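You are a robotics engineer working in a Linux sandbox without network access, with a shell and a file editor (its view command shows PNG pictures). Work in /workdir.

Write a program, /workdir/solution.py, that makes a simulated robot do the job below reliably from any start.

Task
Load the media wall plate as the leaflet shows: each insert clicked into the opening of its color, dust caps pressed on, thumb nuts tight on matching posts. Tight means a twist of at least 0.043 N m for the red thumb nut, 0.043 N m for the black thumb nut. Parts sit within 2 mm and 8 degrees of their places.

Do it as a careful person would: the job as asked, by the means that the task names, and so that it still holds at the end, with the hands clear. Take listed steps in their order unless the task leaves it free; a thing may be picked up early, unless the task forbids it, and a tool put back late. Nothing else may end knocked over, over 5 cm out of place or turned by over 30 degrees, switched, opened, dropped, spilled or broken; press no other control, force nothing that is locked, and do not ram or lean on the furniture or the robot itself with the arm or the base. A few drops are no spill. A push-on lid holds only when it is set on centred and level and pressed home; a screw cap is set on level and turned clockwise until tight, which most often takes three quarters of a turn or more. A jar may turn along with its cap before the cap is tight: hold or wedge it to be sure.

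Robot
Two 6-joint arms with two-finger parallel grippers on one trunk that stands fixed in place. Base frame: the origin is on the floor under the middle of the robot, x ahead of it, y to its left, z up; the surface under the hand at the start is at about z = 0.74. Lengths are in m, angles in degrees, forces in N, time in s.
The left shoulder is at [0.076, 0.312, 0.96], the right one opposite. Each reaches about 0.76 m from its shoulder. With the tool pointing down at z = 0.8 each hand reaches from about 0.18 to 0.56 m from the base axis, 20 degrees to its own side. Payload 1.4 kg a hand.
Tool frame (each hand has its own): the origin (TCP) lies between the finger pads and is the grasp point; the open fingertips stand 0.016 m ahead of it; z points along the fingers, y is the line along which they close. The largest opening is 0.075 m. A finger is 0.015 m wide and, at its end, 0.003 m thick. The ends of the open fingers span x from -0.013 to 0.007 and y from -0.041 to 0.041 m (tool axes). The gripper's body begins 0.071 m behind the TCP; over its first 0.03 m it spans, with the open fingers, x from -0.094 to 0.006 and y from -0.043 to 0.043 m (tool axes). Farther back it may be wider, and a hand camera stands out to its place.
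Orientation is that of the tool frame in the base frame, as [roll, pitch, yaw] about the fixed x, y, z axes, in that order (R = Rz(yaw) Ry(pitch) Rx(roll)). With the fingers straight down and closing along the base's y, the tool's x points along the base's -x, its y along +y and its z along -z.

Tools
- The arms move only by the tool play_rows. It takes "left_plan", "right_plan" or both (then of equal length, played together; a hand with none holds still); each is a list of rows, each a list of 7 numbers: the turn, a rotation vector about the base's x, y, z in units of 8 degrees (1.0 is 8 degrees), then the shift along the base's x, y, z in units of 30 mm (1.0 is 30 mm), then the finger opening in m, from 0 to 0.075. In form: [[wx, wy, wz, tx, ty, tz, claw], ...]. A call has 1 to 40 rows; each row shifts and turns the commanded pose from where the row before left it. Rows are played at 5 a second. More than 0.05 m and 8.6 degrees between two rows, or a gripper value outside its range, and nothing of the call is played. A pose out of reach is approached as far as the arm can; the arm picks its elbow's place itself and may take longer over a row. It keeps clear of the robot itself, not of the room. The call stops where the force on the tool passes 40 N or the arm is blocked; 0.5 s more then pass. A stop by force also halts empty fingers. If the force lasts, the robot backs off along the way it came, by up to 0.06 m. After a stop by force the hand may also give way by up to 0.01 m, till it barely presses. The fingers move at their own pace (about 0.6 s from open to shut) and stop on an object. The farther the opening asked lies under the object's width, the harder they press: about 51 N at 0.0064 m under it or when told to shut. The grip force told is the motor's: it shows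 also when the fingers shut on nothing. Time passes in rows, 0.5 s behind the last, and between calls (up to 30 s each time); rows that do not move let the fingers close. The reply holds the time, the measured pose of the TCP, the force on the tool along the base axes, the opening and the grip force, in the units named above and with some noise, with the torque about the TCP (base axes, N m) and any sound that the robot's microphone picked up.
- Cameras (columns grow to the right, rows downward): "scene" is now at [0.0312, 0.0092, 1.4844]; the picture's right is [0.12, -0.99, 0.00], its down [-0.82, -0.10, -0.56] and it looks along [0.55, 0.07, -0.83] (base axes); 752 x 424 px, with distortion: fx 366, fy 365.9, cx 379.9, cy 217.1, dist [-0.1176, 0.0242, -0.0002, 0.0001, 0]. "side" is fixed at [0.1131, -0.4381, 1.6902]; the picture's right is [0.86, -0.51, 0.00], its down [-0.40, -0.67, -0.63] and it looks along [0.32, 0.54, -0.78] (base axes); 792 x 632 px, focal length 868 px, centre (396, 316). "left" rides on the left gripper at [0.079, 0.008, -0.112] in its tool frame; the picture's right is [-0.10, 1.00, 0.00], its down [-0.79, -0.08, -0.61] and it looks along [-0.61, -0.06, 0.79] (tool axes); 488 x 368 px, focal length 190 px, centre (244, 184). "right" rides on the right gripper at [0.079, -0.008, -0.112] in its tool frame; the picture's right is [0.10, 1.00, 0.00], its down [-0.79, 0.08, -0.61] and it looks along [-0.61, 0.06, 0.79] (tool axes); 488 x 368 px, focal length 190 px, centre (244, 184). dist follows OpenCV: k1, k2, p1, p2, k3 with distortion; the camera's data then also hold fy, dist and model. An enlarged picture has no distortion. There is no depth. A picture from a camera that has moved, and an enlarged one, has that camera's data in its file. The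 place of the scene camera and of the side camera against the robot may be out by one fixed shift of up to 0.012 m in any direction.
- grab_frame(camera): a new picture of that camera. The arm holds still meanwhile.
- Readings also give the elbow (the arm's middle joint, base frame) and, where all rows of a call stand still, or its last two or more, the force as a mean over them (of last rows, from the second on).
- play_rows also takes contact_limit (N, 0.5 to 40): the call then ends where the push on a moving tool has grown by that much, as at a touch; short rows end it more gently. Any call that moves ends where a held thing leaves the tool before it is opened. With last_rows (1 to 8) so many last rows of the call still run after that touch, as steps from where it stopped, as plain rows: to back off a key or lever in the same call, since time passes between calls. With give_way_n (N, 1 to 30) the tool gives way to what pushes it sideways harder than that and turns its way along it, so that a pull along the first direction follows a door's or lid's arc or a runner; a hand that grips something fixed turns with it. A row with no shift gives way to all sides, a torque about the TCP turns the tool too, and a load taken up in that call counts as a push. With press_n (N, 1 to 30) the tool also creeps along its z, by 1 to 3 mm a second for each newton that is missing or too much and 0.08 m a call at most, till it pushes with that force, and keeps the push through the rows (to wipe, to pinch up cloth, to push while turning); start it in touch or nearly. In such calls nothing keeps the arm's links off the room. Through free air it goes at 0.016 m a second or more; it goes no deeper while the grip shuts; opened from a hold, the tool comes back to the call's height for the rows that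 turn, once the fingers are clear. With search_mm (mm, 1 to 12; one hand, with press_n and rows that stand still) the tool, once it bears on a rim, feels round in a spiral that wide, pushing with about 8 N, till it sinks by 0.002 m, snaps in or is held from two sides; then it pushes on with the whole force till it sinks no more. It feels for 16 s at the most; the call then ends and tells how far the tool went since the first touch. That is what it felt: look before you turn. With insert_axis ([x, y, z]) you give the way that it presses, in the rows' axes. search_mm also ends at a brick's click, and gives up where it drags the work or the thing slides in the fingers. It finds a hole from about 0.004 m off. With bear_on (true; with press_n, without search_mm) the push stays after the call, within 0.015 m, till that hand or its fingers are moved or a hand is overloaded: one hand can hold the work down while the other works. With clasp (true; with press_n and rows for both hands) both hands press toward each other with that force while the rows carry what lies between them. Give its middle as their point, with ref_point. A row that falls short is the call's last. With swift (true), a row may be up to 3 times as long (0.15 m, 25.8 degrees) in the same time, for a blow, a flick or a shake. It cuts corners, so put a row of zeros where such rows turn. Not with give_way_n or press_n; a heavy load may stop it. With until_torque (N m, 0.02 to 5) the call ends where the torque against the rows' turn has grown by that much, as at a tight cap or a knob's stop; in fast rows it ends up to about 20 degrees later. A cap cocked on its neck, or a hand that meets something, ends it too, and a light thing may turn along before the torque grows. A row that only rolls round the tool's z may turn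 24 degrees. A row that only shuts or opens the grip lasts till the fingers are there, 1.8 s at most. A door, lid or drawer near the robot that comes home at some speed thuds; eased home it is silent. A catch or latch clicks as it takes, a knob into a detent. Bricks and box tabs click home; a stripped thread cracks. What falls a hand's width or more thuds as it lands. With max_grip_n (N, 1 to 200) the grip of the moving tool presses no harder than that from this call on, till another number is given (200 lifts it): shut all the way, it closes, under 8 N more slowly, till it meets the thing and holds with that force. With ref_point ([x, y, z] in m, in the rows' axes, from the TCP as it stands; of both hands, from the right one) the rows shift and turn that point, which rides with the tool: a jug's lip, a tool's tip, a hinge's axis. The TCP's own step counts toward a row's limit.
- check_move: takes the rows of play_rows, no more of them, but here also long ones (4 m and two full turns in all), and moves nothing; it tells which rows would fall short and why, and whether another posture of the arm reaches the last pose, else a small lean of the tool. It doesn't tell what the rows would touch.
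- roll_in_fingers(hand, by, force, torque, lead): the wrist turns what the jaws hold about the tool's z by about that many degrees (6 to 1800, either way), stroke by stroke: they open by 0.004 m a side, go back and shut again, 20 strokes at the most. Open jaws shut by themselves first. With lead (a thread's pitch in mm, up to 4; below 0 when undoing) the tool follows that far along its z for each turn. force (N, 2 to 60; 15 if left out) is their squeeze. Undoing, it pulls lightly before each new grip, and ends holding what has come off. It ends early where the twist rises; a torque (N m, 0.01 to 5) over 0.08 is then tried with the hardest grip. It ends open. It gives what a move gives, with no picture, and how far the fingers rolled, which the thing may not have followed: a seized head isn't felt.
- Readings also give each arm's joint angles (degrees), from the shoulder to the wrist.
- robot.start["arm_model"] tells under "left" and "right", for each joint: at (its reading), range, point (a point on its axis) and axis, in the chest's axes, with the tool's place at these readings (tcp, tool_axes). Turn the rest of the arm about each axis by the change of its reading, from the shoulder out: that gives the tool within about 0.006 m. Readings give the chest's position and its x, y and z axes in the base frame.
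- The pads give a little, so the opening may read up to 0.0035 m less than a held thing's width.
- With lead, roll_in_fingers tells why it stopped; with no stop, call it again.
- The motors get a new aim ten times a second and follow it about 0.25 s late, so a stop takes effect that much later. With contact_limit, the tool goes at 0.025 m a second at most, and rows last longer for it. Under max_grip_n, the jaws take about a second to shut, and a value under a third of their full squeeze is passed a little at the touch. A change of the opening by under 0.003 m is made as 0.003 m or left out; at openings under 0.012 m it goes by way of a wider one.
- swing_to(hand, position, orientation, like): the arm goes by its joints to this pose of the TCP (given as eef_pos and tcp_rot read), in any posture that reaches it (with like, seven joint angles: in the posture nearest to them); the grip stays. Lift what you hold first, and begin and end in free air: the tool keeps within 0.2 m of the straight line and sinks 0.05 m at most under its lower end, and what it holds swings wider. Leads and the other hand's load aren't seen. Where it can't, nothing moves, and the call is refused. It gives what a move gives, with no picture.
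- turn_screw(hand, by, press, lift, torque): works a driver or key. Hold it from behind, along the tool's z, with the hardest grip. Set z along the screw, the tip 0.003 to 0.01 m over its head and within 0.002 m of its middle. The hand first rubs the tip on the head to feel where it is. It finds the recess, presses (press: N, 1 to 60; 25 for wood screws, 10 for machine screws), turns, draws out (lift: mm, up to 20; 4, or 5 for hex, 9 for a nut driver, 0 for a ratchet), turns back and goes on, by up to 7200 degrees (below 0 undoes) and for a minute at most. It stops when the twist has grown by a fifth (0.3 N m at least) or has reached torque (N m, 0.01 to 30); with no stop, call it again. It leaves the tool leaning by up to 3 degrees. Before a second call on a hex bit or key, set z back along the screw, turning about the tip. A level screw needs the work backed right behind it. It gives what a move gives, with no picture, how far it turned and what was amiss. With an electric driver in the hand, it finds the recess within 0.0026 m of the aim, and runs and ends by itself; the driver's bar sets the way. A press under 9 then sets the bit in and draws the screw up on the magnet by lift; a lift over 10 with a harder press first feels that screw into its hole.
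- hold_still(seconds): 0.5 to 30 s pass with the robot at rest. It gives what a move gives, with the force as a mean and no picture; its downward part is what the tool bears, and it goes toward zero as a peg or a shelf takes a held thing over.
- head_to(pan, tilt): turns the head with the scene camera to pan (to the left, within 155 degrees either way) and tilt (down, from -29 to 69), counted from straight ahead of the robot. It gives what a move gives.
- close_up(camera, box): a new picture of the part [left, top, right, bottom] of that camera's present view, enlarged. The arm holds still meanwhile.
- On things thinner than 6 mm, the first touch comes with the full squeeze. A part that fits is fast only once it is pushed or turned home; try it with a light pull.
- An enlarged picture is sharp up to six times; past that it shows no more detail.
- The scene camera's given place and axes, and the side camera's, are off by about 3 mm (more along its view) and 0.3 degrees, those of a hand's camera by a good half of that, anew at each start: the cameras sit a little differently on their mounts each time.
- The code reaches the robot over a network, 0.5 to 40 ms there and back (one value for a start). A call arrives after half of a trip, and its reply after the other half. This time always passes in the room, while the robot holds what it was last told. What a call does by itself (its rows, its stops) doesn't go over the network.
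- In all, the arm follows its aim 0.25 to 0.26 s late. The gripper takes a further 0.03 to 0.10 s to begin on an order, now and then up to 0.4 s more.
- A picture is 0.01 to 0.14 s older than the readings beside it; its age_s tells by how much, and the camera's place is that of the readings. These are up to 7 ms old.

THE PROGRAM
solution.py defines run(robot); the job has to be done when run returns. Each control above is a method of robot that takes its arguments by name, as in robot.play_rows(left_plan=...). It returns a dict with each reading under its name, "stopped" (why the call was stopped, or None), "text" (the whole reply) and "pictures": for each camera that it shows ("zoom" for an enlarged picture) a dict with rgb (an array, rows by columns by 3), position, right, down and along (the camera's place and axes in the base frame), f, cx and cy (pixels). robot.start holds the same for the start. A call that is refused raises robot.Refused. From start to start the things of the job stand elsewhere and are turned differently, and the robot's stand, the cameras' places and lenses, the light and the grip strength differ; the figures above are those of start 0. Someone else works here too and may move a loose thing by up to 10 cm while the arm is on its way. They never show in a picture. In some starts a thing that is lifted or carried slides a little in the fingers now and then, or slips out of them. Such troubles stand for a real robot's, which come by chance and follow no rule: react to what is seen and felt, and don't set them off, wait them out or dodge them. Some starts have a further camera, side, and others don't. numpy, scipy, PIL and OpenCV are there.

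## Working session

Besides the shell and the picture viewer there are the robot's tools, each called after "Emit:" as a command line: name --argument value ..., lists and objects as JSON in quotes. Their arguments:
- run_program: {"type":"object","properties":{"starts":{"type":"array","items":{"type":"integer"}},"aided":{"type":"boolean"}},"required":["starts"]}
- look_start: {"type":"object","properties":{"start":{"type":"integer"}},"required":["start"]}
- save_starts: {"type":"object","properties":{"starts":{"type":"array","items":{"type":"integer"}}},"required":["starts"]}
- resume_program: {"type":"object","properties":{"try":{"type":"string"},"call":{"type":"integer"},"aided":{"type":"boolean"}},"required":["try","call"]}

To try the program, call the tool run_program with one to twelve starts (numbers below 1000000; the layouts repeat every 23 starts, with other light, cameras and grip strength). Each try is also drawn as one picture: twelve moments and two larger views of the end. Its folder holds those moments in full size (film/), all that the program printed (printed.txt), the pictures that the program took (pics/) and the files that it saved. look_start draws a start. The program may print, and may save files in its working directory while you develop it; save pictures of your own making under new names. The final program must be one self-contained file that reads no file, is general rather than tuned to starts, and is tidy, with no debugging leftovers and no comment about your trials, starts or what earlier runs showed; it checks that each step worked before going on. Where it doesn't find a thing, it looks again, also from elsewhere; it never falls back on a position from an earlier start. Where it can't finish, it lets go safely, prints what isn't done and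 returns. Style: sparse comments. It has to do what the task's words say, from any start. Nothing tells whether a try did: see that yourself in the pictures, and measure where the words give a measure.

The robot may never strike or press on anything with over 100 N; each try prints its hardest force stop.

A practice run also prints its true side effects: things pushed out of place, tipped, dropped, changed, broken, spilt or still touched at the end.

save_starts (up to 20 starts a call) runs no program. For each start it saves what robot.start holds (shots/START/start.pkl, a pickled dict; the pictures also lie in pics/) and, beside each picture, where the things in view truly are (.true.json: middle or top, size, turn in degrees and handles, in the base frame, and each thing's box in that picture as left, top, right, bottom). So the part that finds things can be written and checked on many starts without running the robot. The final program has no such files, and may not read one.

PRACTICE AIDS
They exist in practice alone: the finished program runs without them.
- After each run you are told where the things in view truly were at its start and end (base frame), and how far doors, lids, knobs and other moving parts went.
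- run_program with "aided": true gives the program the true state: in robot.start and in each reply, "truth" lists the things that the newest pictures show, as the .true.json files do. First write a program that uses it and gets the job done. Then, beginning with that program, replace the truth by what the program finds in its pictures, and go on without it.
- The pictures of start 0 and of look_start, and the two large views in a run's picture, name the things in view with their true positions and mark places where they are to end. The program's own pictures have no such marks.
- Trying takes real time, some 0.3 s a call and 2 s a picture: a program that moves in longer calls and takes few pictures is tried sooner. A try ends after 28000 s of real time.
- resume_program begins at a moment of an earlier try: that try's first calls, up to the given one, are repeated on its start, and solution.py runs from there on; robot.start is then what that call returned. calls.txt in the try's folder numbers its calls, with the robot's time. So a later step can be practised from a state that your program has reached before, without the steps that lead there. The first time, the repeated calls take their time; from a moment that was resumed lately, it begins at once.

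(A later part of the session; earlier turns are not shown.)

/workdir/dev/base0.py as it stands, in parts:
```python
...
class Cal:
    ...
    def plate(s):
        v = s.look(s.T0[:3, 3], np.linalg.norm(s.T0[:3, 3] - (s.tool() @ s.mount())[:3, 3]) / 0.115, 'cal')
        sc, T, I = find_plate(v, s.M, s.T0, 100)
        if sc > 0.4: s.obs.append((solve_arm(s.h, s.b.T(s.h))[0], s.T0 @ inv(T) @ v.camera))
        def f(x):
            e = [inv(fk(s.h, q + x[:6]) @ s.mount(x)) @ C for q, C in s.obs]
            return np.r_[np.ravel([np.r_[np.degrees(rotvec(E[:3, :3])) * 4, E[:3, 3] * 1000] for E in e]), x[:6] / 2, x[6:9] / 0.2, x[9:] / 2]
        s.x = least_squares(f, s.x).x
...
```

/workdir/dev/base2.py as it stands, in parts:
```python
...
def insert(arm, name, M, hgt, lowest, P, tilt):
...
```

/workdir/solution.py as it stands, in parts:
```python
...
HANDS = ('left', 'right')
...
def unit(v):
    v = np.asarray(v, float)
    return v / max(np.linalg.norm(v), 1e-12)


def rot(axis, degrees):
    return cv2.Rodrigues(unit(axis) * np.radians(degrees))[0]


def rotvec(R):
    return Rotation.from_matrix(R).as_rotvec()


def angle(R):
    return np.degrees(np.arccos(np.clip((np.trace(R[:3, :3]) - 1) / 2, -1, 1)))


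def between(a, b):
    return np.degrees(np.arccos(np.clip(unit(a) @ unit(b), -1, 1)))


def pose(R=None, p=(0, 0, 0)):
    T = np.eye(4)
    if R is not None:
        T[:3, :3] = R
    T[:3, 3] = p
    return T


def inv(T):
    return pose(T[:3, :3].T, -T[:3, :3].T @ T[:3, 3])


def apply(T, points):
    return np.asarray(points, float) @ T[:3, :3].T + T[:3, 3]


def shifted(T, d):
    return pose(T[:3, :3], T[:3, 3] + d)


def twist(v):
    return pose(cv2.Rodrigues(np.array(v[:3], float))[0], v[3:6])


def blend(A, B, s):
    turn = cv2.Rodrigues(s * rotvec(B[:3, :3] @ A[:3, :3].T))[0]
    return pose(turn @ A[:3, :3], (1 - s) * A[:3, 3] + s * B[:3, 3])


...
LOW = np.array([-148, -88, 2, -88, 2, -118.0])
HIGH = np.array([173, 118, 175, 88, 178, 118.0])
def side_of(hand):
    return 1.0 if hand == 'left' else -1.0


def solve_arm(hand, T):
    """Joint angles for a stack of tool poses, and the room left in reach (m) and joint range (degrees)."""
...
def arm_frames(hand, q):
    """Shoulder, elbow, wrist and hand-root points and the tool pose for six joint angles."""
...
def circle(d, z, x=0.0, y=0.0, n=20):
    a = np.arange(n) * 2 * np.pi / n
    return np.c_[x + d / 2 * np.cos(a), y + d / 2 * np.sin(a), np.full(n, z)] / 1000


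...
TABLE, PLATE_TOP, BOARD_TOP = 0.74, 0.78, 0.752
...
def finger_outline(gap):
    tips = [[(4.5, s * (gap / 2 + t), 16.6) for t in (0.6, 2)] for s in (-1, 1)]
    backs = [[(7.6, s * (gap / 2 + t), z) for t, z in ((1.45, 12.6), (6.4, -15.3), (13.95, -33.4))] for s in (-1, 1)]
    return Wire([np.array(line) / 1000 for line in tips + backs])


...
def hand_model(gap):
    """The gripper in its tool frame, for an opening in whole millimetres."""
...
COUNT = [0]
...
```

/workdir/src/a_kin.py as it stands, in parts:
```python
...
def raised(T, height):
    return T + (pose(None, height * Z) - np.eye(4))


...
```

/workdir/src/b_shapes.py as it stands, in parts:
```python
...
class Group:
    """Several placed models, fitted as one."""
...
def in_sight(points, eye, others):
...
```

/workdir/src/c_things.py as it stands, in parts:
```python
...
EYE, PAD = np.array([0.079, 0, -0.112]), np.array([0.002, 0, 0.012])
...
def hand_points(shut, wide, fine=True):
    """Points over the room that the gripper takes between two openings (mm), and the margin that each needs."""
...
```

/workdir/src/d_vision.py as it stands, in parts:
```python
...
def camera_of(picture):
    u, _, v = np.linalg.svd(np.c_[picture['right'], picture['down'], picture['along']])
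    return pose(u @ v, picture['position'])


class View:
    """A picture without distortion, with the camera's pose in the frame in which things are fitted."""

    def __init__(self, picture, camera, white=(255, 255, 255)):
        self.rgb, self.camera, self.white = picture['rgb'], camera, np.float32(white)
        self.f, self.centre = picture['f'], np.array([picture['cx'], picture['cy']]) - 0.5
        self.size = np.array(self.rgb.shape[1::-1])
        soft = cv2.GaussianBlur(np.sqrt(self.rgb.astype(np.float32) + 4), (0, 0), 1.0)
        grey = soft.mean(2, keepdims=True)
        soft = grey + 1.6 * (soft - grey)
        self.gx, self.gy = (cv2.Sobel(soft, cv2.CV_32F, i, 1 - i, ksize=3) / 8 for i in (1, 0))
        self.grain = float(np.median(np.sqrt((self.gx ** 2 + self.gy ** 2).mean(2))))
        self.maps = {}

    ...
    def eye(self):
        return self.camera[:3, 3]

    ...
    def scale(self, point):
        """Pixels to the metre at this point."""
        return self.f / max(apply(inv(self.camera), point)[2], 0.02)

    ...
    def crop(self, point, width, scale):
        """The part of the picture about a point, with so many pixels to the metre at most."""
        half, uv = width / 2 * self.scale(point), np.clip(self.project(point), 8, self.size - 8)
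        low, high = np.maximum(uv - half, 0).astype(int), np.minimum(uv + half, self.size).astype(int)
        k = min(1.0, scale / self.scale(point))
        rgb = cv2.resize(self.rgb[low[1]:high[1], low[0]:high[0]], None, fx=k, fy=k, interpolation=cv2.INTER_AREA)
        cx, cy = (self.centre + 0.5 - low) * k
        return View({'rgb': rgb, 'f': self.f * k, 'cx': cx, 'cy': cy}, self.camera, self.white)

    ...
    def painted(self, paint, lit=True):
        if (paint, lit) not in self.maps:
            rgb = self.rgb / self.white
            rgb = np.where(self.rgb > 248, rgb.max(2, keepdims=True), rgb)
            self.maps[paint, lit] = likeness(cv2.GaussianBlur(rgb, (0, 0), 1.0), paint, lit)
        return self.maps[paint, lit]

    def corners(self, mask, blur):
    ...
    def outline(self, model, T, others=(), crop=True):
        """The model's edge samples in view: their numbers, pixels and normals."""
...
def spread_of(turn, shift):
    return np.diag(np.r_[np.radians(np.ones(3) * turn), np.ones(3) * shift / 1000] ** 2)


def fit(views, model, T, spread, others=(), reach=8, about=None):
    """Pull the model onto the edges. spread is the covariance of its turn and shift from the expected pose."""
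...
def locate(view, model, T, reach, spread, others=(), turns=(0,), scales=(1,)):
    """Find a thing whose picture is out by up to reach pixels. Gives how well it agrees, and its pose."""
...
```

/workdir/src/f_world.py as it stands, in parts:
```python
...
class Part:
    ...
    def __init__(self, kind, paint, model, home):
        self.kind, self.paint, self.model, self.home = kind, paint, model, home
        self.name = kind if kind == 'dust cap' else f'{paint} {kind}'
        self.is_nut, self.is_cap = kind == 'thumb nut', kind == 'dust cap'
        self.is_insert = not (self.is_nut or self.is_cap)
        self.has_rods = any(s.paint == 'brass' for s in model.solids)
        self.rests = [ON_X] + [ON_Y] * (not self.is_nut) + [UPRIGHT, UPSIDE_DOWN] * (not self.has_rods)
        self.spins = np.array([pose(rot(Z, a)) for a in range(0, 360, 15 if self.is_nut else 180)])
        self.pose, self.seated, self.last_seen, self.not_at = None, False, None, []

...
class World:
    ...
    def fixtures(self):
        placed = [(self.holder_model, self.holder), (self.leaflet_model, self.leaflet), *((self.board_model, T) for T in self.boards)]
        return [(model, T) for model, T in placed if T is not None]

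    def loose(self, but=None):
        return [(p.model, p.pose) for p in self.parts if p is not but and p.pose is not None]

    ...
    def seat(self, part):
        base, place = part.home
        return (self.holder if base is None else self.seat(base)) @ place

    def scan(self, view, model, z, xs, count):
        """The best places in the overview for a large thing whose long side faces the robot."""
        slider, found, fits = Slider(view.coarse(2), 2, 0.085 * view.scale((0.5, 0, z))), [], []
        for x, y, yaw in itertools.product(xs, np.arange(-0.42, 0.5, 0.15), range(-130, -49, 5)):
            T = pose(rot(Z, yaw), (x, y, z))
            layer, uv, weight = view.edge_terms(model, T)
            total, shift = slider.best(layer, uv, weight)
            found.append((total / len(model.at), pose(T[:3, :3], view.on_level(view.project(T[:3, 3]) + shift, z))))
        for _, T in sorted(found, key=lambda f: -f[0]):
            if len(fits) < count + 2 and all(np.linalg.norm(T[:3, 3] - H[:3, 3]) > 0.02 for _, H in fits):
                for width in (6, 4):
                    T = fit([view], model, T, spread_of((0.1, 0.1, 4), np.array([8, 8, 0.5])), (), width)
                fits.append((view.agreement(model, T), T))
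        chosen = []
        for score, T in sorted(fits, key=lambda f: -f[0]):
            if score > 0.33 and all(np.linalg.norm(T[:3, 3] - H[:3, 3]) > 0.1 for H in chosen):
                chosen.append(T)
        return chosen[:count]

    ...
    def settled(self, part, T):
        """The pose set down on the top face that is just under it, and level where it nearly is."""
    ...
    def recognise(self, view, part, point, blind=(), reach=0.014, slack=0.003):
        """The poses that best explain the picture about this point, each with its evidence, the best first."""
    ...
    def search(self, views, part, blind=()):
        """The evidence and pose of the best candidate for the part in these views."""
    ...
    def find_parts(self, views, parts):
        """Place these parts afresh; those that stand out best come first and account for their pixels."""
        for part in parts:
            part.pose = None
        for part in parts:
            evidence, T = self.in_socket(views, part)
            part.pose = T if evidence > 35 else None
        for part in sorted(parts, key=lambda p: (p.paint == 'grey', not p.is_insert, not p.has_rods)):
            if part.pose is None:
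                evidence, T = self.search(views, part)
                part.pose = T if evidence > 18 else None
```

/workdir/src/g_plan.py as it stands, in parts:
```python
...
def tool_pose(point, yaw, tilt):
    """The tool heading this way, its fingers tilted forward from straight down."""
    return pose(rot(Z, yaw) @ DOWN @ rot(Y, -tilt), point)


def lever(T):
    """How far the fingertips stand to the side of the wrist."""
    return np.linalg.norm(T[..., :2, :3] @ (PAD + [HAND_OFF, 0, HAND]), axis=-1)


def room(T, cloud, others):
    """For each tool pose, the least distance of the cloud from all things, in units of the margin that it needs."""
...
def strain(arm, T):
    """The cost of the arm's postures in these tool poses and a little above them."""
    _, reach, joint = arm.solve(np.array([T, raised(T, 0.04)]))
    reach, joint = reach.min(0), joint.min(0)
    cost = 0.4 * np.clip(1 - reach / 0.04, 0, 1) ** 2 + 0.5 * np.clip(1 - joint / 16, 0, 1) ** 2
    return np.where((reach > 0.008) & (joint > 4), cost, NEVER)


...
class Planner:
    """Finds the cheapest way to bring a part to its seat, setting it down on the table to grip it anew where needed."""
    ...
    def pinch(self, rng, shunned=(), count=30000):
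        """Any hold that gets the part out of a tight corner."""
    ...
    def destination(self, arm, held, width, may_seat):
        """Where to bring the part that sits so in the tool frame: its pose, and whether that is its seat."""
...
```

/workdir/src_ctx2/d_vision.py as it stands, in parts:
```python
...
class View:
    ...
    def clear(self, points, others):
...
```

```bash
cd /workdir && cat > src/e_arm.py <<'E'


# ---------------------------------------------------------------- arms

STIFFNESS = np.array([80, 80, 80, 10, 10, 10.0])
OPEN = 0.075


class Trouble(Exception):
    """A step did not go as planned."""


def gap_of(A, B):
    """Turn (degrees) and shift (mm) from A to B, in A's axes."""
    D = inv(A) @ B
    return np.r_[np.degrees(rotvec(D[:3, :3])), 1000 * D[:3, 3]]


class Arm:
    """One arm, driven in joint angles so that friction and softness can be allowed for."""

    def __init__(self, robot, hand):
        self.robot, self.hand, self.side = robot, hand, side_of(hand)
        self.read(robot.hold_still(seconds=0.5))
        self.aim, self.claw, self.in_step, self.parked = self.q, OPEN, False, False
        self.lens, self.white = robot.grab_frame(camera=hand)['pictures'][hand], (255, 255, 255)
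        self.mount = self.rated_mount = inv(self.read_pose) @ camera_of(self.lens)
        self.offsets, self.base = np.zeros(6), np.zeros(3)
        self.lag = np.array([[0.4, 1.4, 1, 1, 1, 0.7], [-0.4, -1.4, -1, -1, -1, -0.7]])
        self.part = self.held = None

    def read(self, reply):
        h, self.reply = self.hand, reply
        R = Rotation.from_euler('xyz', reply[h + '_tcp_rot'], degrees=True).as_matrix()
        self.read_pose = pose(R, reply[h + '_eef_pos'])
        self.q = solve_arm(h, self.read_pose)[0]
        self.gap, self.torque = reply[h + '_finger_gap'], np.array(reply[h + '_torque'])
        self.force = np.array(reply.get(h + '_mean force', reply[h + '_ft_force']))  #dbg

    def tool(self, q=None):
        return shifted(arm_frames(self.hand, (self.q if q is None else q) + self.offsets)[1], self.base)

    def body(self):
        return [(hand_model(round(1000 * self.gap)), self.tool())]

    def solve(self, T):
        T = np.array(T)
        T[..., :3, 3] -= self.base
        q, reach, _ = solve_arm(self.hand, T)
        q = q - self.offsets
        return q, reach, np.minimum(q - LOW, HIGH - q).min(-1)

    def joints(self, T):
        return np.clip(self.solve(T)[0], LOW + [0, 0, 18, 0, 0, 0], HIGH)

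    def jacobian(self, q, point):
        """Shift of a point that rides with the tool, and the tool's turn, for each radian of each joint."""
        T = self.tool(q)
        moved = [self.tool(q + d) @ inv(T) for d in np.eye(6) * 0.01]
        return np.array([np.r_[apply(D, point) - point, rotvec(D[:3, :3])] for D in moved]).T / np.radians(0.01)

    def arc(self, point):
        """The way along which the shoulder alone raises a point, for each metre of height."""
        way = self.jacobian(self.q, point)[:3, 1]
        return way / way[2]

    def look(self, point, width):
        camera = self.tool() @ self.mount
        return View(zoom(self.robot, self.hand, self.lens, camera, point, width), camera, self.white, shaded=True)

    def swing(self, q):
        """Go by the robot's own joint move, after which the motors' aims are known exactly."""
        T = arm_frames(self.hand, q)[1]
        turn = Rotation.from_matrix(T[:3, :3]).as_euler('xyz', degrees=True)
        self.robot.swing_to(hand=self.hand, position=T[:3, 3].tolist(), orientation=turn.tolist(), like=np.insert(q, 2, 0).tolist())
        self.aim, self.in_step = q, True
        self.play([q] * 2)

    def play(self, aims, **options):
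        """Send the motors through these joint angles."""
        path, pace = [self.aim], 3 if options.get('swift') else 1
        for q in aims:
            A, B, last = arm_frames(self.hand, path[-1])[1], arm_frames(self.hand, q)[1], path[-1]
            n = 1 + int(max(np.linalg.norm(B[:3, 3] - A[:3, 3]) / 0.04, angle(B @ inv(A)) / 7, np.abs(q - last).max() / 9) / pace)
            path += [last + (q - last) * (i + 1) / n for i in range(n)]
        poses = [arm_frames(self.hand, q)[1] for q in path]
        rows = [[*(np.degrees(rotvec(B[:3, :3] @ A[:3, :3].T)) / 8).tolist(), *((B[:3, 3] - A[:3, 3]) / 0.03).tolist(), float(self.claw)]
                for A, B in zip(poses, poses[1:])]
        for i in range(0, len(rows), 40):
            self.read(self.robot.play_rows(**{self.hand + '_plan': rows[i:i + 40]}, **options))
            if extra(self.reply): say('      >', *extra(self.reply))  #dbg
            if self.reply['stopped']:
                self.aim, self.in_step = self.q, False
                raise Trouble(self.reply['stopped'])
        self.aim = path[-1]

    def follow(self, path, still=1, learn=True):
        """Bring the joints along this path; each motor's aim leads by what its friction takes."""
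        before, last, lead, aims = self.q, self.q, np.clip(self.aim - self.q, self.lag[1], self.lag[0]), []
        for q in path:
            moving = np.abs(q - last) > 0.04
            lead = np.where(moving, np.where(q > last, self.lag[0], self.lag[1]), lead)
            last = np.where(moving, q, last)
            aims.append(q + lead)
        self.play(aims + aims[-1:] * still)
        for way in range(2 * learn):
            moved = (lead == self.lag[way]) & (np.abs(self.q - before) > 0.6)
            self.lag[way] += 0.5 * moved * np.clip(self.aim - self.q - self.lag[way], -0.6, 0.6)

    def line(self, T, step=0.012, **options):
        A = self.tool()
        n = 1 + int(max(np.linalg.norm(T[:3, 3] - A[:3, 3]) / step, angle(T @ inv(A)) / 5))
        self.follow(self.joints([blend(A, T, (i + 1) / n) for i in range(n)]), **options)

    def settle(self, T, point, within=0.0005, up=0.0015, turn=1.5, rounds=4):
        """Bring a point that rides with the tool to its place, taking up small errors in the wrist.

        An error in height is counted along the arc on which the shoulder would lower the point."""
        local, push = apply(inv(T), point), np.zeros(6)
        weigh = np.diag(1 / np.r_[within, within, up, np.full(3, np.radians(turn))])
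        weigh[:2, 2] = -self.arc(point)[:2] / within
        for _ in range(rounds):
            now = self.tool()
            error = weigh @ np.r_[point - apply(now, local), rotvec(T[:3, :3] @ now[:3, :3].T)]
            if np.abs(error).max() < 1:
                return
            J = weigh @ self.jacobian(self.q, apply(now, local)) * np.radians(1)
            choices = []
            for free in itertools.product((0, 1), repeat=6):
                step = np.linalg.solve((J * free).T @ (J * free) + 0.03 * np.eye(6), (J * free).T @ error)
                scatter = (J * free * [0.15, 0.25, 0.25, 0.15, 0.15, 0.15]) ** 2
                choices.append((((error - J @ step) ** 2).sum() + 0.5 * scatter.sum() + 0.03 * step @ step, step))
            step, before = min(choices, key=lambda c: c[0])[1], self.q
            self.follow([self.q + step + np.where(push * step > 0, push, 0)] * 2, still=0, learn=False)
            stuck = (np.abs(step) > 0.04) & (np.abs(self.q - before) < np.minimum(0.08, 0.4 * np.abs(step)))
            push = stuck * (np.where(push * step > 0, push, 0) + 0.15 * np.sign(step))

    def sink(self, depth, point):
        """Lower a point by the shoulder alone, so that the other joints stay where they were set."""
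        step = np.degrees(-depth / self.jacobian(self.q, point)[2, 1]) * np.eye(6)[1]
        self.follow([self.q + step * (i + 1) / 3 for i in range(3)], learn=False)

    def load(self, q, point, force):
        """How far the motors' aims must lead for the tool to bear down on a point with this force."""
        return np.degrees(-force * self.jacobian(q, point)[2] / STIFFNESS)

    def grip(self, opening, force=None):
        self.claw = float(np.clip(opening, 0, OPEN))
        self.play([self.aim], **({'max_grip_n': force} if force else {}))

    def find_fingers(self):
        """Correct the camera's place on the gripper by where it sees the open fingers."""
        tool, wire = self.tool(), finger_outline(1000 * OPEN)
        view = self.look(tool[:3, 3], 0.135)
        fits = [locate(view, wire, tool @ pose(None, self.mount[:3, 2] * d), 16, spread_of(0.2, 2)) for d in (-0.003, 0, 0.003)]
        score, T = max(fits, key=lambda f: f[0])
        say('fingers', self.hand, round(score, 2), gap_of(tool, T))  #dbg
        if score > 0.3:
            self.mount = self.rated_mount = shifted(self.mount, -apply(inv(tool), T[:3, 3]))

    def calibrate(self, sightings):
        """Fit the joints' offsets to pairs of joint readings and true poses of the hand's camera."""
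        def mount(x):
            return self.rated_mount @ twist(np.r_[np.radians(x[9:12]), x[12:] / 1000])

        def misfit(x):
            gaps = [gap_of(shifted(arm_frames(self.hand, q + x[:6])[1], x[6:9] / 1000) @ mount(x), C) for q, C in sightings]
            return np.r_[np.ravel(np.array(gaps) * [4, 4, 4, 1, 1, 1]), x / np.repeat([2, 2, 5, 0.15, 0.3], 3)]

        x = least_squares(misfit, np.zeros(15), loss='soft_l1', f_scale=2).x
        self.offsets, self.base, self.mount = x[:6], x[6:9] / 1000, mount(x)
        self.residual = np.abs(misfit(x)[:-15].reshape(-1, 6)).max(0) / [4, 4, 4, 1, 1, 1]  #dbg
E
cat > src/h_job.py <<'E'


# ---------------------------------------------------------------- the job

TILES = [(x, y, 0.75) for x in (0.58, 0.36) for y in (0.35, 0.03, -0.29)]
CALIBRATION = (((-0.08, 0.1, 0.16), -70, 10), ((-0.04, 0.05, 0.12), -20, 25), ((-0.08, 0, 0.13), 15, 20),
               ((-0.15, 0.03, 0.09), -10, 50), ((-0.03, 0.2, 0.11), -45, 25))
PUSHES = (8, 11, 14, 17, 20, 24, 28, 33, 39, 46)


def across(T):
    """The way up from a grasp that keeps the part between the fingers."""
    return unit(Z - T[2, 1] * T[:3, 1])


class Job:
    def __init__(self, robot):
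        self.robot, self.world, self.rng = robot, World(), np.random.default_rng(0)
        self.arms = [Arm(robot, hand) for hand in HANDS]
        self.lens, self.scene_camera, self.tiles = None, None, []

    # ------------------------------------------------------------ moving

    def travel(self, arm, T):
        """Move up, across and down to T, no higher than need be."""
        for other in self.arms:
            if other is not arm:
                self.park(other)
        arm.parked, others = False, self.world.others(arm.part)
        points, margins = hand_points(round(1000 * arm.gap), round(1000 * max(arm.gap, arm.claw)))
        if arm.part:
            points = np.vstack([points, apply(arm.held, arm.part.model.at[::6])])
        cloud = points, np.r_[margins, np.zeros(len(points) - len(margins))] + 0.008

        def above(S, floor):
            return raised(S, max(0, floor - apply(S, points)[:, 2].min()))

        home = tool_pose((0.35, 0.25 * arm.side, 0.92), 0, 10)
        for floor, via in ((0, []), (0.775, []), (0.8, []), (0.835, []), (0.87, []), (0.87, [home])):
            stops, path = [arm.joints(above(S, floor)) for S in (arm.tool(), *via, T)], []
            for a, b in zip(stops, stops[1:]):
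                steps = np.linspace(0, np.pi, 3 + int(np.abs(b - a).max() / 5))
                path += [above(arm.tool(a + (b - a) * (1 - np.cos(s)) / 2), floor) for s in steps]
            if room(np.array(path), cloud, others).min() > 1:
                break
        if path[0][2, 3] > arm.tool()[2, 3] + 0.002:
            arm.line(path[0], 0.02, still=0)
        if not arm.in_step:
            arm.swing(arm.q)
        arm.follow(arm.joints(path[1:]))
        if path[-1][2, 3] > T[2, 3] + 0.002:
            arm.line(T, 0.02)
        if np.abs(arm.q - arm.joints(T)).max() > 4:
            arm.in_step = False
            say('short', arm.q, arm.joints(T))  #dbg
            raise Trouble('the arm fell short')

    def park(self, arm):
        if not arm.parked:
            T = tool_pose((0.2, 0.47 * arm.side, 0.97), 50 * arm.side, 0)
            arm.claw = OPEN
            if self.world.holder is not None:
                self.travel(arm, T)
            arm.swing(arm.joints(T))
            arm.parked = True

    # ------------------------------------------------------------ seeing

    def scene(self, point, width, white=(255, 255, 255)):
        return View(zoom(self.robot, 'scene', self.lens, camera_of(self.lens), point, width), self.scene_camera, white)

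    def survey(self):
        """Find the holder, the boards, the leaflet and all loose parts with the head's camera."""
        world = self.world
        for arm in self.arms:
            self.park(arm)
        if self.lens is None:
            self.robot.head_to(pan=0, tilt=55)
            self.lens = self.robot.grab_frame(camera='scene')['pictures']['scene']
            self.scene_camera = camera_of(self.lens)
        overview = self.scene((0.62, 0.03, 0.76), 1.15)
        found = world.scan(overview, world.holder_model, PLATE_TOP, (0.45, 0.6), 1)
        if not found:
            raise Trouble('the wall plate was not found')
        T, close = found[0], self.scene(found[0][:3, 3], 0.32)
        for reach in (10, 4):
            T = fit([close], world.holder_model, T, spread_of((0.3, 0.3, 3), 15 if world.holder is None else np.array([9, 9, 0.3])), (), reach)
        white = world.white(close, T)
        if world.holder is None:
            overview.camera = self.scene_camera = raised(self.scene_camera, PLATE_TOP - T[2, 3])
        world.move_holder(pose(rot(Z, np.degrees(np.arctan2(T[1, 0], T[0, 0]))), (*T[:2, 3], PLATE_TOP)))
        self.tiles = [self.scene(point, 0.4, white) for point in TILES]
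        world.boards = [fit(self.tiles, world.board_model, T, spread_of((0.1, 0.1, 2), np.array([4, 4, 0.5])), (), 6)
                        for T in world.scan(overview, world.board_model, BOARD_TOP, (0.45, 0.6), 2)]
        world.leaflet = next(iter(world.scan(overview, world.leaflet_model, TABLE, (0.72,), 1)), world.leaflet)
        world.find_parts(self.tiles, [part for part in world.parts if not part.seated])
        log_survey(self)  #dbg

    def calibrate(self, arm):
        """Learn the arm's errors from how its camera sees the plate."""
        world, sightings, whites = self.world, [], []
        for offset, yaw, tilt in CALIBRATION:
            point = world.holder[:3, 3]
            self.travel(arm, tool_pose(point + np.array(offset) * [1, arm.side, 1], yaw * arm.side, tilt))
            if not sightings:
                arm.find_fingers()
            view = arm.look(point, 0.29)
            score, T = locate(view, world.holder_model, world.holder, 100, spread_of(5, 20), arm.body(), (-4, 0, 4), (0.9, 0.95, 1, 1.05, 1.1))
            say('cal', arm.hand, round(score, 2), gap_of(world.holder, T))  #dbg
            if score > 0.45:
                sightings.append((arm.q, world.holder @ inv(T) @ view.camera))
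                whites.append(world.white(view, T))
                arm.calibrate(sightings)
        if len(sightings) < 3:
            raise Trouble(f'the {arm.hand} camera did not find the plate')
        arm.white = np.median(whites, axis=0)
        say('   offsets', arm.offsets, arm.base * 1000, 'residual', arm.residual, 'white', arm.white)  #dbg

    def vantage(self, arm, point, like=None):
        """Bring the hand's camera to where it has a clear view of a point and what is round it."""
        T = np.array([tool_pose(point, yaw, tilt) @ pose(None, (0.004, 0, -back))
                      for yaw in range(-180, 180, 15) for tilt in range(-30, 45, 10) for back in (0.05, 0.07, 0.09)])
        T = T[strain(arm, T) < NEVER]
        points, margins = hand_points(75, 75)
        T = T[room(T, (points, margins + 0.012), self.world.others()) > 1]
        if not len(T):
            raise Trouble('the place is out of reach')
        eyes = T[:, :3, :3] @ EYE + T[:, :3, 3]
        sight = eyes - point
        distance = np.linalg.norm(sight, axis=1)
        ring = point + 0.012 * np.array([0 * X, X, Y, -X, -Y])
        cost = strain(arm, T) + 2 * np.mean([~in_sight(eyes, p, self.world.fixtures()) for p in ring], axis=0)
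        cost += ((np.degrees(np.arcsin(sight[:, 2] / distance)) - 52) / 30) ** 2 + 5 * distance + 0.15 * self.rng.random(len(T))
        if like is not None:
            cost += 0.25 * np.linalg.norm(T[:, :3, :3] - like[:3, :3], axis=(1, 2))
        arm.claw = OPEN
        self.travel(arm, T[cost.argmin()])

    def registered(self, arm, point):
        """A wide view from the hand, its camera put right by the holder and the boards that it shows."""
        view, origin, world = arm.look(point, 0.22), pose(None, point), self.world
        group = Group([m for m in world.fixtures() if m[0] is not world.leaflet_model], origin)
        others = world.loose() + arm.body()
        if len(view.outline(group, origin, others)[0]) > 60:
            score, T = locate(view, group, origin, 0.012 * view.scale(point), spread_of(1, 4), others)
            say('   register', round(score, 2), gap_of(origin, T)); show(view, [(group, T)], 'register', others)  #dbg
            if score < 0.35:
                raise Trouble('things are not where they stood')
            view.camera = origin @ inv(T) @ view.camera
        return view

    def inspect(self, arm, part, like=None):
        """See from close by how the part lies."""
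        point = part.last_seen = part.middle()
        self.vantage(arm, point, like)
        wide = self.registered(arm, point)
        close = arm.look(point, 0.1)
        close.camera = wide.camera
        found = self.world.recognise(close, part, point, arm.body(), slack=0.004)
        show(close, [(part.model, T) for _, T in found[:1]], 'inspect', self.world.others(part) + arm.body())  #dbg
        evidence, T = found[0] if found else (0, None)
        if evidence < 25:
            evidence, T = self.world.search([wide], part, arm.body())
        say('   inspect', [round(e) for e, _ in found], round(evidence), T is not None and gap_of(part.pose, T), T is not None and versus_truth(self, part, T))  #dbg
        if evidence < 25:
            part.not_at.append(point)
            raise Trouble('it is not where it was seen')
        part.pose = self.world.settled(part, T)

    def find(self, part):
        """Look for a part with the head's camera, then with the hands' cameras behind and beside things."""
        world = self.world
        self.survey()
        hideouts = [apply(T, (x, 0.075, -0.004)) for T in world.boards for x in (-0.055, 0.055)]
        hideouts += [apply(world.holder, (x, y, -0.03)) for x, y in ((-0.06, 0.1), (0.06, 0.1), (0.125, 0), (-0.125, 0))]
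        near = world.holder[:3, 3] if part.last_seen is None else part.last_seen
        kin = [p.middle() for p in world.parts if p.pose is not None and (p.is_nut or p.has_rods) == (part.is_nut or part.has_rods) and not p.seated]
        for point in sorted(hideouts, key=lambda p: np.linalg.norm(p - np.mean(kin or [near], axis=0))):
            if part.pose is not None:
                return
            arm = self.nearer(point)
            self.vantage(arm, point)
            evidence, T = world.search([self.registered(arm, point)], part, arm.body())
            say('   sweep', point, round(evidence))  #dbg
            part.pose = world.settled(part, T) if evidence > 30 else None
        if part.pose is None:
            part.not_at = []
            raise Trouble('it was not found')

    def nearer(self, point):
        return self.arms[int(point[1] < 0)]

    def sight(self, arm, part, T, reach, spread, trust, others=()):
        """The part's pose as the hand's camera sees it. Its distance, which a picture tells poorly, is trusted only in part."""
        middle, others = part.middle(T), [*others, *arm.body()]
        view = arm.look(middle, 2.7 * (part.model.radius + reach))
        score, seen = locate(view, part.model, T, reach * view.scale(middle), spread, others)
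        ray = unit(part.middle(seen) - view.eye)
        say('   sight', round(score, 2), gap_of(pose(arm.tool()[:3, :3], middle), pose(seen[:3, :3] @ T[:3, :3].T @ arm.tool()[:3, :3], part.middle(seen))), 'depth %.1f' % (1000 * (part.middle(seen) - middle) @ ray)); show(view, [(part.model, seen)], 'sight', others)  #dbg
        if score < 0.3:
            raise Trouble('it is not where it should be')
        return shifted(seen, (trust - 1) * ((part.middle(seen) - middle) @ ray) * ray)

    def sight_held(self, arm, trust=0.0, others=()):
        part, tool = arm.part, arm.tool()
        axes = np.kron(np.eye(2), tool[:3, :3])
        spread = axes @ spread_of((0.7, 2, 0.7), np.array([2, 1, 2])) @ axes.T
        arm.held = inv(tool) @ self.sight(arm, part, tool @ arm.held, 0.006, spread, trust, others)

    def sight_holder(self, arm, T, point, reach=0.005):
        """The holder's pose as the hand's camera sees it, T being the expected one."""
        world, origin = self.world, pose(None, point)
        seated = [(p.model, T @ inv(world.holder) @ p.pose) for p in world.parts if p.seated]
        group = Group([(world.holder_model, T), *seated], origin)
        others = arm.body() + [(arm.part.model, arm.tool() @ arm.held)] * bool(arm.part) if arm.part else arm.body()
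        view = arm.look(point - 0.01 * Z, 0.19)
        score, seen = locate(view, group, origin, reach * view.scale(point), spread_of(0.7, 2), others)
        say('   holder', round(score, 2), gap_of(origin, seen)); show(view, [(group, seen)], 'holder', others)  #dbg
        if score < 0.35:
            raise Trouble('the plate is not where it stood')
        return seen @ inv(origin) @ T

    # ------------------------------------------------------------ taking and leaving

    def take(self, part, grasp):
        arm, G, T = grasp.arm, grasp.tool, part.pose
        up, others = across(T @ G), self.world.others(part)
        arm.claw = min(OPEN, grasp.width + 2 * grasp.spare + 0.001)
        self.travel(arm, shifted(T @ G, 0.03 * up))
        for height, reach, trust in ((0.014, 0.01, 0.4), (0.003, 0.005, 0.2), (0, 0.003, 0.0)):
            seen = self.sight(arm, part, T, reach, spread_of((0.7, 0.7, 2), 3), trust, others)
            others, T = [(model, shifted(S, part.middle(seen) - part.middle(T))) for model, S in others], seen
            goal = shifted(T @ G, height * up)
            if height:
                arm.line(goal, 0.005, learn=height > 0.01)
            arm.settle(goal, apply(goal, PAD), 0.0008, 0.002 if height else 0.0008, 2, 2)
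        miss = gap_of(T @ G @ pose(None, PAD), arm.tool() @ pose(None, PAD))
        arm.grip(0, 20 if part.is_insert else 12)
        say('   gripped', miss, 'gap %.1f of %.1f' % (1000 * arm.gap, 1000 * grasp.width), arm.force)  #dbg
        if arm.gap < 0.4 * grasp.width:
            raise Trouble('the fingers missed it')
        arm.part, part.last_seen = part, part.middle()
        arm.held = pose(None, PAD) @ twist(np.r_[np.radians(-miss[:3]), -miss[3:] / 1000] * [0, 1, 0, 1, 0, 1]) @ pose(None, -PAD) @ inv(G)

    def lift(self, arm, height=0.03):
        arm.line(raised(arm.tool(), height), 0.007, learn=False)

    def release(self, arm):
        part, arm.part = arm.part, None
        part.pose = self.world.seat(part) if part.seated else arm.tool() @ arm.held
        arm.grip(arm.gap + 0.011)
        arm.line(shifted(arm.tool(), 0.035 * across(arm.tool())), 0.008, learn=False)

    def put_down(self, arm, T):
        goal = T @ inv(arm.held)
        self.travel(arm, raised(goal, 0.02))
        arm.line(raised(goal, -0.002), 0.005, learn=False)
        say('   put', gap_of(goal, arm.tool()), arm.force)  #dbg
        self.release(arm)

    # ------------------------------------------------------------ mounting

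    def align(self, arm, holder, place, height):
        """Bring the held part over its place on the holder, so that the shoulder lowers it to this height dead on."""
        part = arm.part
        tip = -height * Z if part.is_insert else 0 * Z
        for turn in range(7):
            goal = raised(holder @ place, height)
            point = apply(goal, tip)
            up = 0.004 * arm.arc(point)
            if turn == 0:
                arm.line(shifted(goal, up + 0.002 * Z) @ inv(arm.held), 0.006, learn=height > 0.01 or not part.has_rods)
            arm.settle(shifted(goal, up) @ inv(arm.held), point + up, 0.0004, 0.0025, 1.5)
            holder = self.sight_holder(arm, holder, point)
            if turn == 0:
                self.sight_held(arm, others=self.on_holder(holder))
            error = apply(arm.tool() @ arm.held, tip) - apply(raised(holder @ place, height), tip)
            miss = np.linalg.norm(error - error[2] * arm.arc(point))
            say('   align', 1000 * (error - error[2] * arm.arc(point)), 'over %.1f' % (1000 * error[2]), gap_of(holder @ place, arm.tool() @ arm.held)[:3], arm.force)  #dbg
            if miss < 0.0005 + 0.0001 * turn and 0.0005 < error[2] < 0.008 or turn > 1 and error[2] > 0.009:
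                break
        return holder, error[2]

    def on_holder(self, holder):
        world = self.world
        return [(world.holder_model, holder)] + [(p.model, holder @ inv(world.holder) @ p.pose) for p in world.parts if p.seated]

    def height_over(self, arm, holder, place):
        """How far the held part stands over its seat, and the holder's pose."""
        holder = self.sight_holder(arm, holder, (holder @ place)[:3, 3])
        self.sight_held(arm, others=self.on_holder(holder))
        say('   over seat', gap_of(holder @ place, arm.tool() @ arm.held), arm.force, truth_of(self, arm.part))  #dbg
        return (inv(holder @ place) @ arm.tool() @ arm.held)[2, 3], holder

    def set_in(self, arm, seat):
        """Set the held part in at its seat as far as it goes without force, feeling along the camera's line of sight if need be."""
        part, holder, tried = arm.part, self.world.holder, 0.0
        place = inv(holder) @ seat
        self.travel(arm, raised(seat, part.entry + 0.04) @ inv(arm.held))
        holder = self.sight_holder(arm, holder, seat[:3, 3], 0.012)
        for shift in (0, 0.002, -0.002, 0.004, -0.004):
            ray = unit(apply(arm.held, part.model.middle) - arm.mount[:3, 3])
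            arm.held, tried = shifted(arm.held, (shift - tried) * ray), shift
            for height in (part.entry, 0.009)[:1 + part.has_rods]:
                holder, over = self.align(arm, holder, place, height)
            point = (arm.tool() @ arm.held)[:3, 3]
            arm.sink(min(over, 0.008) + height - part.catch + 0.002, point)
            rest = arm.aim
            arm.play([rest + arm.load(arm.q, point, 4)] * 2 + [rest] * 2)
            over, holder = self.height_over(arm, holder, place)
            if over < part.catch + 0.0022:
                return holder, place
            self.lift(arm, part.entry + 0.005 - over)
        raise Trouble('it did not go in')

    def press(self, arm, holder, place):
        """Push the held part down, harder each time, till it clicks. Tells whether it is fast."""
        part, rest, q = arm.part, arm.aim, arm.q
        point, clicked = part.middle(arm.tool() @ arm.held), False
        arm.grip(0, 200 if part.is_insert else 18)
        low = rest + arm.load(q, point, 4)
        for force in PUSHES:
            top = rest + arm.load(q, point, force)
            try:
                arm.play([low, (low + top) / 2, top, top, low, low], swift=True)
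            except Trouble:
                pass
            clicked = 'snap' in arm.reply['text'] or 'click' in arm.reply['text']
            say('   push', force, clicked, gap_of(holder @ place, arm.tool() @ arm.held), arm.force)  #dbg
            if clicked or not arm.in_step:
                break
        arm.play([arm.q] * 2)
        over, holder = self.height_over(arm, holder, place)
        if not clicked and over < 0.002:
            self.lift(arm, 0.012)
            return self.height_over(arm, holder, place)[0] < 0.003
        return clicked and over < 0.003

    def strokes(self, part):
        """The arm and the tool poses of the widest clockwise sweep round a nut on its post."""
        centre, others, found = apply(self.world.seat(part), 0.0115 * Z), self.world.others(part), []
        for arm, tilt in itertools.product(self.arms, (25, 30, 35, 40, 45)):
            T = np.array([tool_pose(centre, yaw, tilt) @ pose(None, -PAD) for yaw in range(150, -151, -5)])
            good = (strain(arm, T) < 0.35) & (room(T, hand_points(15, 32), others) > 1.3)
            for free, run in itertools.groupby(range(len(T)), good.__getitem__):
                run = list(run)
                if free and len(run) > 5:
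                    spare = max(len(run) - 23, 0) // 2
                    found.append((min(len(run), 23) - 0.1 * tilt, arm, T[run[spare:len(run) - spare]]))
        if not found:
            raise Trouble('there is no room to turn it')
        return max(found, key=lambda f: f[0])[1:]

    def screw(self, part):
        """Turn a nut that sits on its post, stroke by stroke, till it is down and the fingers slip on it."""
        world = self.world
        arm, tools = self.strokes(part)
        place, holder, twists, tight = inv(world.holder) @ world.seat(part), world.holder, [], 0
        say('   strokes', arm.hand, desc(tools[0]), desc(tools[-1]))  #dbg
        tools, over = inv(holder) @ tools, (inv(world.seat(part)) @ part.pose)[2, 3]
        arm.claw = 0.033
        self.travel(arm, raised(holder @ tools[0], 0.03))
        holder = self.sight_holder(arm, holder, (holder @ place)[:3, 3], 0.012)
        arm.line(holder @ tools[0], 0.008)
        for stroke in range(70):
            if stroke % 5 == 0 or tight == 3:
                holder = self.sight_holder(arm, holder, (holder @ place)[:3, 3])
                seen = self.sight(arm, part, raised(holder @ place, over), 0.004, spread_of(1, np.array([0.7, 0.7, 3])), 0, self.on_holder(holder))
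                before, over = over, (inv(holder @ place) @ seen)[2, 3]
                say('   nut over %.2f' % (1000 * over), truth_of(self, part))  #dbg
                if tight == 3 and over < 0.0012:
                    part.seated, part.pose = True, world.seat(part)
                    break
                if tight == 3 or stroke >= 15 and over > part.catch - 0.001:
                    raise Trouble('it does not run on its thread')
            start, axis = holder @ tools[0], (holder @ place)[:3, 3]
            arm.settle(start, apply(start, PAD), 0.001, 0.0012, 3, 2)
            arm.grip(0, 10 if stroke < 3 else 20)
            if arm.gap < 0.01:
                raise Trouble('the fingers missed it')
            path = arm.joints(holder @ tools)
            arm.follow([q + arm.load(q, axis, 2 if stroke < 3 else 1) for q in path[1:]], learn=False)
            twists.append(arm.torque[2])
            tight = tight + 1 if twists[-1] > np.median(twists[:15]) + 0.06 else 0
            say('   stroke', stroke, '%.2f' % twists[-1], 'gap %.1f' % (1000 * arm.gap), arm.force, gap_of(arm.tool(path[-1]) @ pose(None, PAD), arm.tool() @ pose(None, PAD)), round(arm.reply['t']))  #dbg
            arm.claw = 0.033
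            arm.play([arm.aim, arm.q])
            arm.follow(path[-2::-1], still=0, learn=False)
        self.lift(arm, 0.04)

    def choose(self, planner, shunned):
        grasp = planner.grasp(shunned) if len(shunned) < 3 else None
        return grasp or planner.pinch(self.rng, shunned)

    def step(self, part, shunned):
        """Bring the part one move nearer to being mounted."""
        world = self.world
        if part.pose is None:
            self.find(part)
        planner = Planner(world, self.arms, part)
        grasp = planner.grasp(shunned)
        if grasp:
            self.inspect(grasp.arm, part, part.pose @ grasp.tool)
        else:
            self.inspect(self.nearer(part.middle()), part)
        started = world.started(part)
        if started and part.is_nut:
            return self.screw(part)
        grasp = self.choose(planner, shunned)
        if grasp is None:
            raise Trouble('the fingers cannot get at it')
        arm = grasp.arm
        say('   grasp', arm.hand, desc(part.pose @ grasp.tool), 'w %.1f spare %.0f cost %.2f' % (1000 * grasp.width, 1000 * grasp.spare, grasp.cost), 'exact' if grasp.exact else planner.pinched, 'started' * started)  #dbg
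        shunned.append(part.pose @ grasp.tool)
        self.take(part, grasp)
        if started and grasp.exact:
            holder = self.sight_holder(arm, world.holder, part.middle(), 0.01)
            part.seated = self.press(arm, holder, inv(world.holder) @ world.seat(part))
        if not part.seated:
            self.lift(arm)
            self.sight_held(arm, 0.4)
            shunned.clear()
            found = planner.destination(arm, arm.held, arm.gap, grasp.exact)
            if found is None:
                raise Trouble('there is no place to leave it')
            T, is_seat = found
            say('   to', desc(T @ inv(arm.held)), part.middle(T), is_seat)  #dbg
            if not is_seat:
                return self.put_down(arm, T)
            holder, place = self.set_in(arm, T)
            if not part.is_nut and lever(arm.tool()) < LONGEST_LEVER + 0.01:
                part.seated = self.press(arm, holder, place)
        self.release(arm)

    def recover(self):
        """After trouble: leave what is held on the table, and get the hands clear."""
        for arm in self.arms:
            try:
                if arm.part and arm.gap > 0.003:
                    self.lift(arm)
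                    found = Planner(self.world, self.arms, arm.part).destination(arm, arm.held, arm.gap, False)
                    self.put_down(arm, found[0] if found else arm.part.pose)
                elif not arm.parked:
                    arm.part = None
                    arm.grip(max(arm.claw, arm.gap + 0.011))
                    self.lift(arm, 0.04)
            except Trouble:
                arm.part = None

    def mount(self, part):
        shunned, troubles = [], 0
        for _ in range(20):
            say(part.name, round(self.robot.hold_still(seconds=0.5)['t']))  #dbg
            try:
                self.step(part, shunned)
            except Trouble as trouble:
                say('   TROUBLE', trouble)  #dbg
                troubles += 1
                self.recover()
                part.pose = self.world.seat(part) if part.seated else None
            if part.seated or troubles > 6:
                return


def run(robot):
    job = Job(robot)
    job.survey()
    for arm in job.arms:
        job.calibrate(arm)
    for part in job.world.parts:
        if skip(job, part): continue  #dbg
        if part.home[0] is None or part.home[0].seated:
            job.mount(part)
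    for arm in job.arms:
        job.park(arm)
    print('not done:', [part.name for part in job.world.parts if not part.seated])
E
python3 - <<'E'
s=open('src/f_world.py').read()
s=s.replace('''        self.spins =''','''        # Its height over the seat where it first meets the opening, and where it stops without force.
        self.entry, self.catch = (0.012, 0.006) if self.is_nut else (0.008, 0.004) if self.is_cap else (-model.low[2], 0.004)
        self.spins =''')
s=s.replace('''    def scan(self''','''    def started(self, part):
        """Whether the part stands in its seat, if not yet home."""
        off = inv(self.seat(part)) @ part.pose
        return bool(np.linalg.norm(off[:2, 3]) < 0.003 and abs(off[2, 3]) < part.catch + 0.003 and between(off[:3, 2], Z) < 10)

    def move_holder(self, T):
        self.holder = T
        for part in self.parts:
            part.pose = self.seat(part) if part.seated else part.pose

    def scan(self''')
s=s.replace("part.pose = T if evidence > 18 else None","part.pose = self.settled(part, T) if evidence > 18 else None")
open('src/f_world.py','w').write(s)
s=open('src/d_vision.py').read()
s=s.replace("white=(255, 255, 255)):\n        self.rgb, self.camera, self.white = picture['rgb'], camera, np.float32(white)","white=(255, 255, 255), shaded=False):\n        self.rgb, self.camera, self.white, self.shaded = picture['rgb'], camera, np.float32(white), shaded")
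s=s.replace("'cx': cx, 'cy': cy}, self.camera, self.white)","'cx': cx, 'cy': cy}, self.camera, self.white, self.shaded)")
s=s.replace('''        return self.maps[paint, lit]
''','''        return np.maximum(self.maps[paint, lit], self.painted(paint, False)) if lit and self.shaded else self.maps[paint, lit]
''')
open('src/d_vision.py','w').write(s)
E
cat > dev/dbg.py <<'E'

import pickle, time, traceback
np.set_printoptions(precision=1, suppress=True, linewidth=220)
OUT = open('out.txt', 'w'); COUNT = [0]; SHOTS = []
def say(*a): print(*a, file=OUT, flush=True)
def show(view, items, name, others=()):
    im = np.ascontiguousarray(view.rgb[..., ::-1]).copy()
    for model, T in items:
        for p in view.outline(model, T, others)[1]: cv2.circle(im, tuple(np.round(p * 8).astype(int)), 5, (0, 255, 0), -1, cv2.LINE_AA, 3)
    COUNT[0] += 1; cv2.putText(im, str(COUNT[0]), (3, 22), 0, 0.8, (0, 255, 255), 2); cv2.imwrite(f'v{COUNT[0]:03d}_{name}.jpg', im); OUT.write(f'#{COUNT[0]}')
    pickle.dump((cv2.imencode('.png', view.rgb)[1], view.f, view.centre, view.camera, view.white, [T for _, T in items], [T for _, T in others]), open(f'v{COUNT[0]:03d}.pkl', 'wb'))
def extra(r):
    return [l[:150] for l in r['text'].split('\n') if l and not l.startswith(('left', 'right', 'chest', 'head', 't:', 'truth')) and not (l.startswith('played') and 'stop' not in l and 'short' not in l)]
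def desc(T):
    R = T[:3, :3]; yaw = np.degrees(np.arctan2(-R[0, 1], R[1, 1])); d = rot(Z, -yaw) @ R[:, 2]
    return '%d/%d/%d' % (round(yaw), round(np.degrees(np.arctan2(d[0], -d[2]))), round(np.degrees(np.arcsin(R[2, 1]))))
TRUTH = {}
def fresh_truth(job, camera='scene'):
    if 'truth' not in job.robot.start and not TRUTH.get('on'): return []
    return job.robot.grab_frame(camera=camera).get('truth', [])
def versus_truth(job, part, T, truth=None):
    ts = [t for t in (truth if truth is not None else TRUTH.get('last', [])) if t['name'] == part.name]
    if not ts or 'shift' not in TRUTH: return ''
    c = part.middle(T) - TRUTH['shift']; t = min(ts, key=lambda t: np.linalg.norm(c - t['centre']))
    return 'err %s tilt %.0f/%.0f' % (1000 * (c - t['centre']), between(T[:3, 2], Z), t['tilt'])
def truth_of(job, part):
    ts = [t for t in TRUTH.get('last', []) if t['name'] == part.name]
    if not ts or 'shift' not in TRUTH: return ''
    c = part.middle(job.world.seat(part)) - TRUTH['shift']; t = min(ts, key=lambda t: np.linalg.norm(c - t['centre']))
    return 'true %s tilt %.0f' % (1000 * (t['centre'] - c) @ job.world.holder[:3, :3], t['tilt'])
def log_survey(job):
    w = job.world; truth = fresh_truth(job); hs = [t for t in truth if 'holder' in t['name']]
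    if hs: TRUTH['shift'] = w.holder[:3, 3] - [*hs[0]['centre'][:2], .78]
    say('survey holder', 1000 * w.holder[:3, 3], 'boards', *[1000 * b[:2, 3] for b in w.boards], 'leaflet', w.leaflet is not None)
    for p in w.parts:
        e = '' if p.pose is None else versus_truth(job, p, p.pose, truth)
        if not p.seated and (p.pose is None or COUNT[0] == 0): say('    ', p.name, p.pose is not None and ('%s tilt %.0f' % (np.round(1000 * p.middle()), between(p.pose[:3, 2], Z)), e))
ONLY = None
def skip(job, part): return ONLY is not None and job.world.parts.index(part) not in ONLY
_zoom = zoom
def zoom(robot, *a):
    class Spy:
        def close_up(self, **k):
            r = robot.close_up(**k)
            if 'truth' in r: TRUTH['last'] = r['truth']
            return r
    return _zoom(Spy(), *a)
_run = run
def run(robot):
    t0 = time.time()
    try: _run(robot)
    except Exception: say(traceback.format_exc()); print(traceback.format_exc()[-300:])
    say('END', 'real %.0f' % (time.time() - t0), 'cpu %.0f' % time.process_time())
E
cat > mk.sh <<'E'
#!/bin/bash
# ./mk.sh final | ./mk.sh [python lines to append]
cd /workdir
if [ "$1" = final ]; then cat src/[a-i]_*.py | grep -v '#dbg' > solution.py; else cat src/[a-i]_*.py dev/dbg.py > solution.py; echo "$@" >> solution.py; fi
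python3 -m py_compile solution.py && echo built
E
./mk.sh 'ONLY=[0,1,2,3]'; grep -h "heard" runs/012_start5/out.txt | head -3; python3 -m pyflakes solution.py 2>&1 | head
```

```text
built
pulse 21 True [-0.04  1.01  0.96  0.5  -0.37 -2.52] [-2.1  1.9  7. ] ['t: 47.5', 'heard: snap']
pulse 18 True [ 0.01  0.78 -0.15  2.97 -2.16 -0.75] [-1.4  0.7  8.4] ['t: 79.4', 'heard: snap']
python3.13: No module named pyflakes
```

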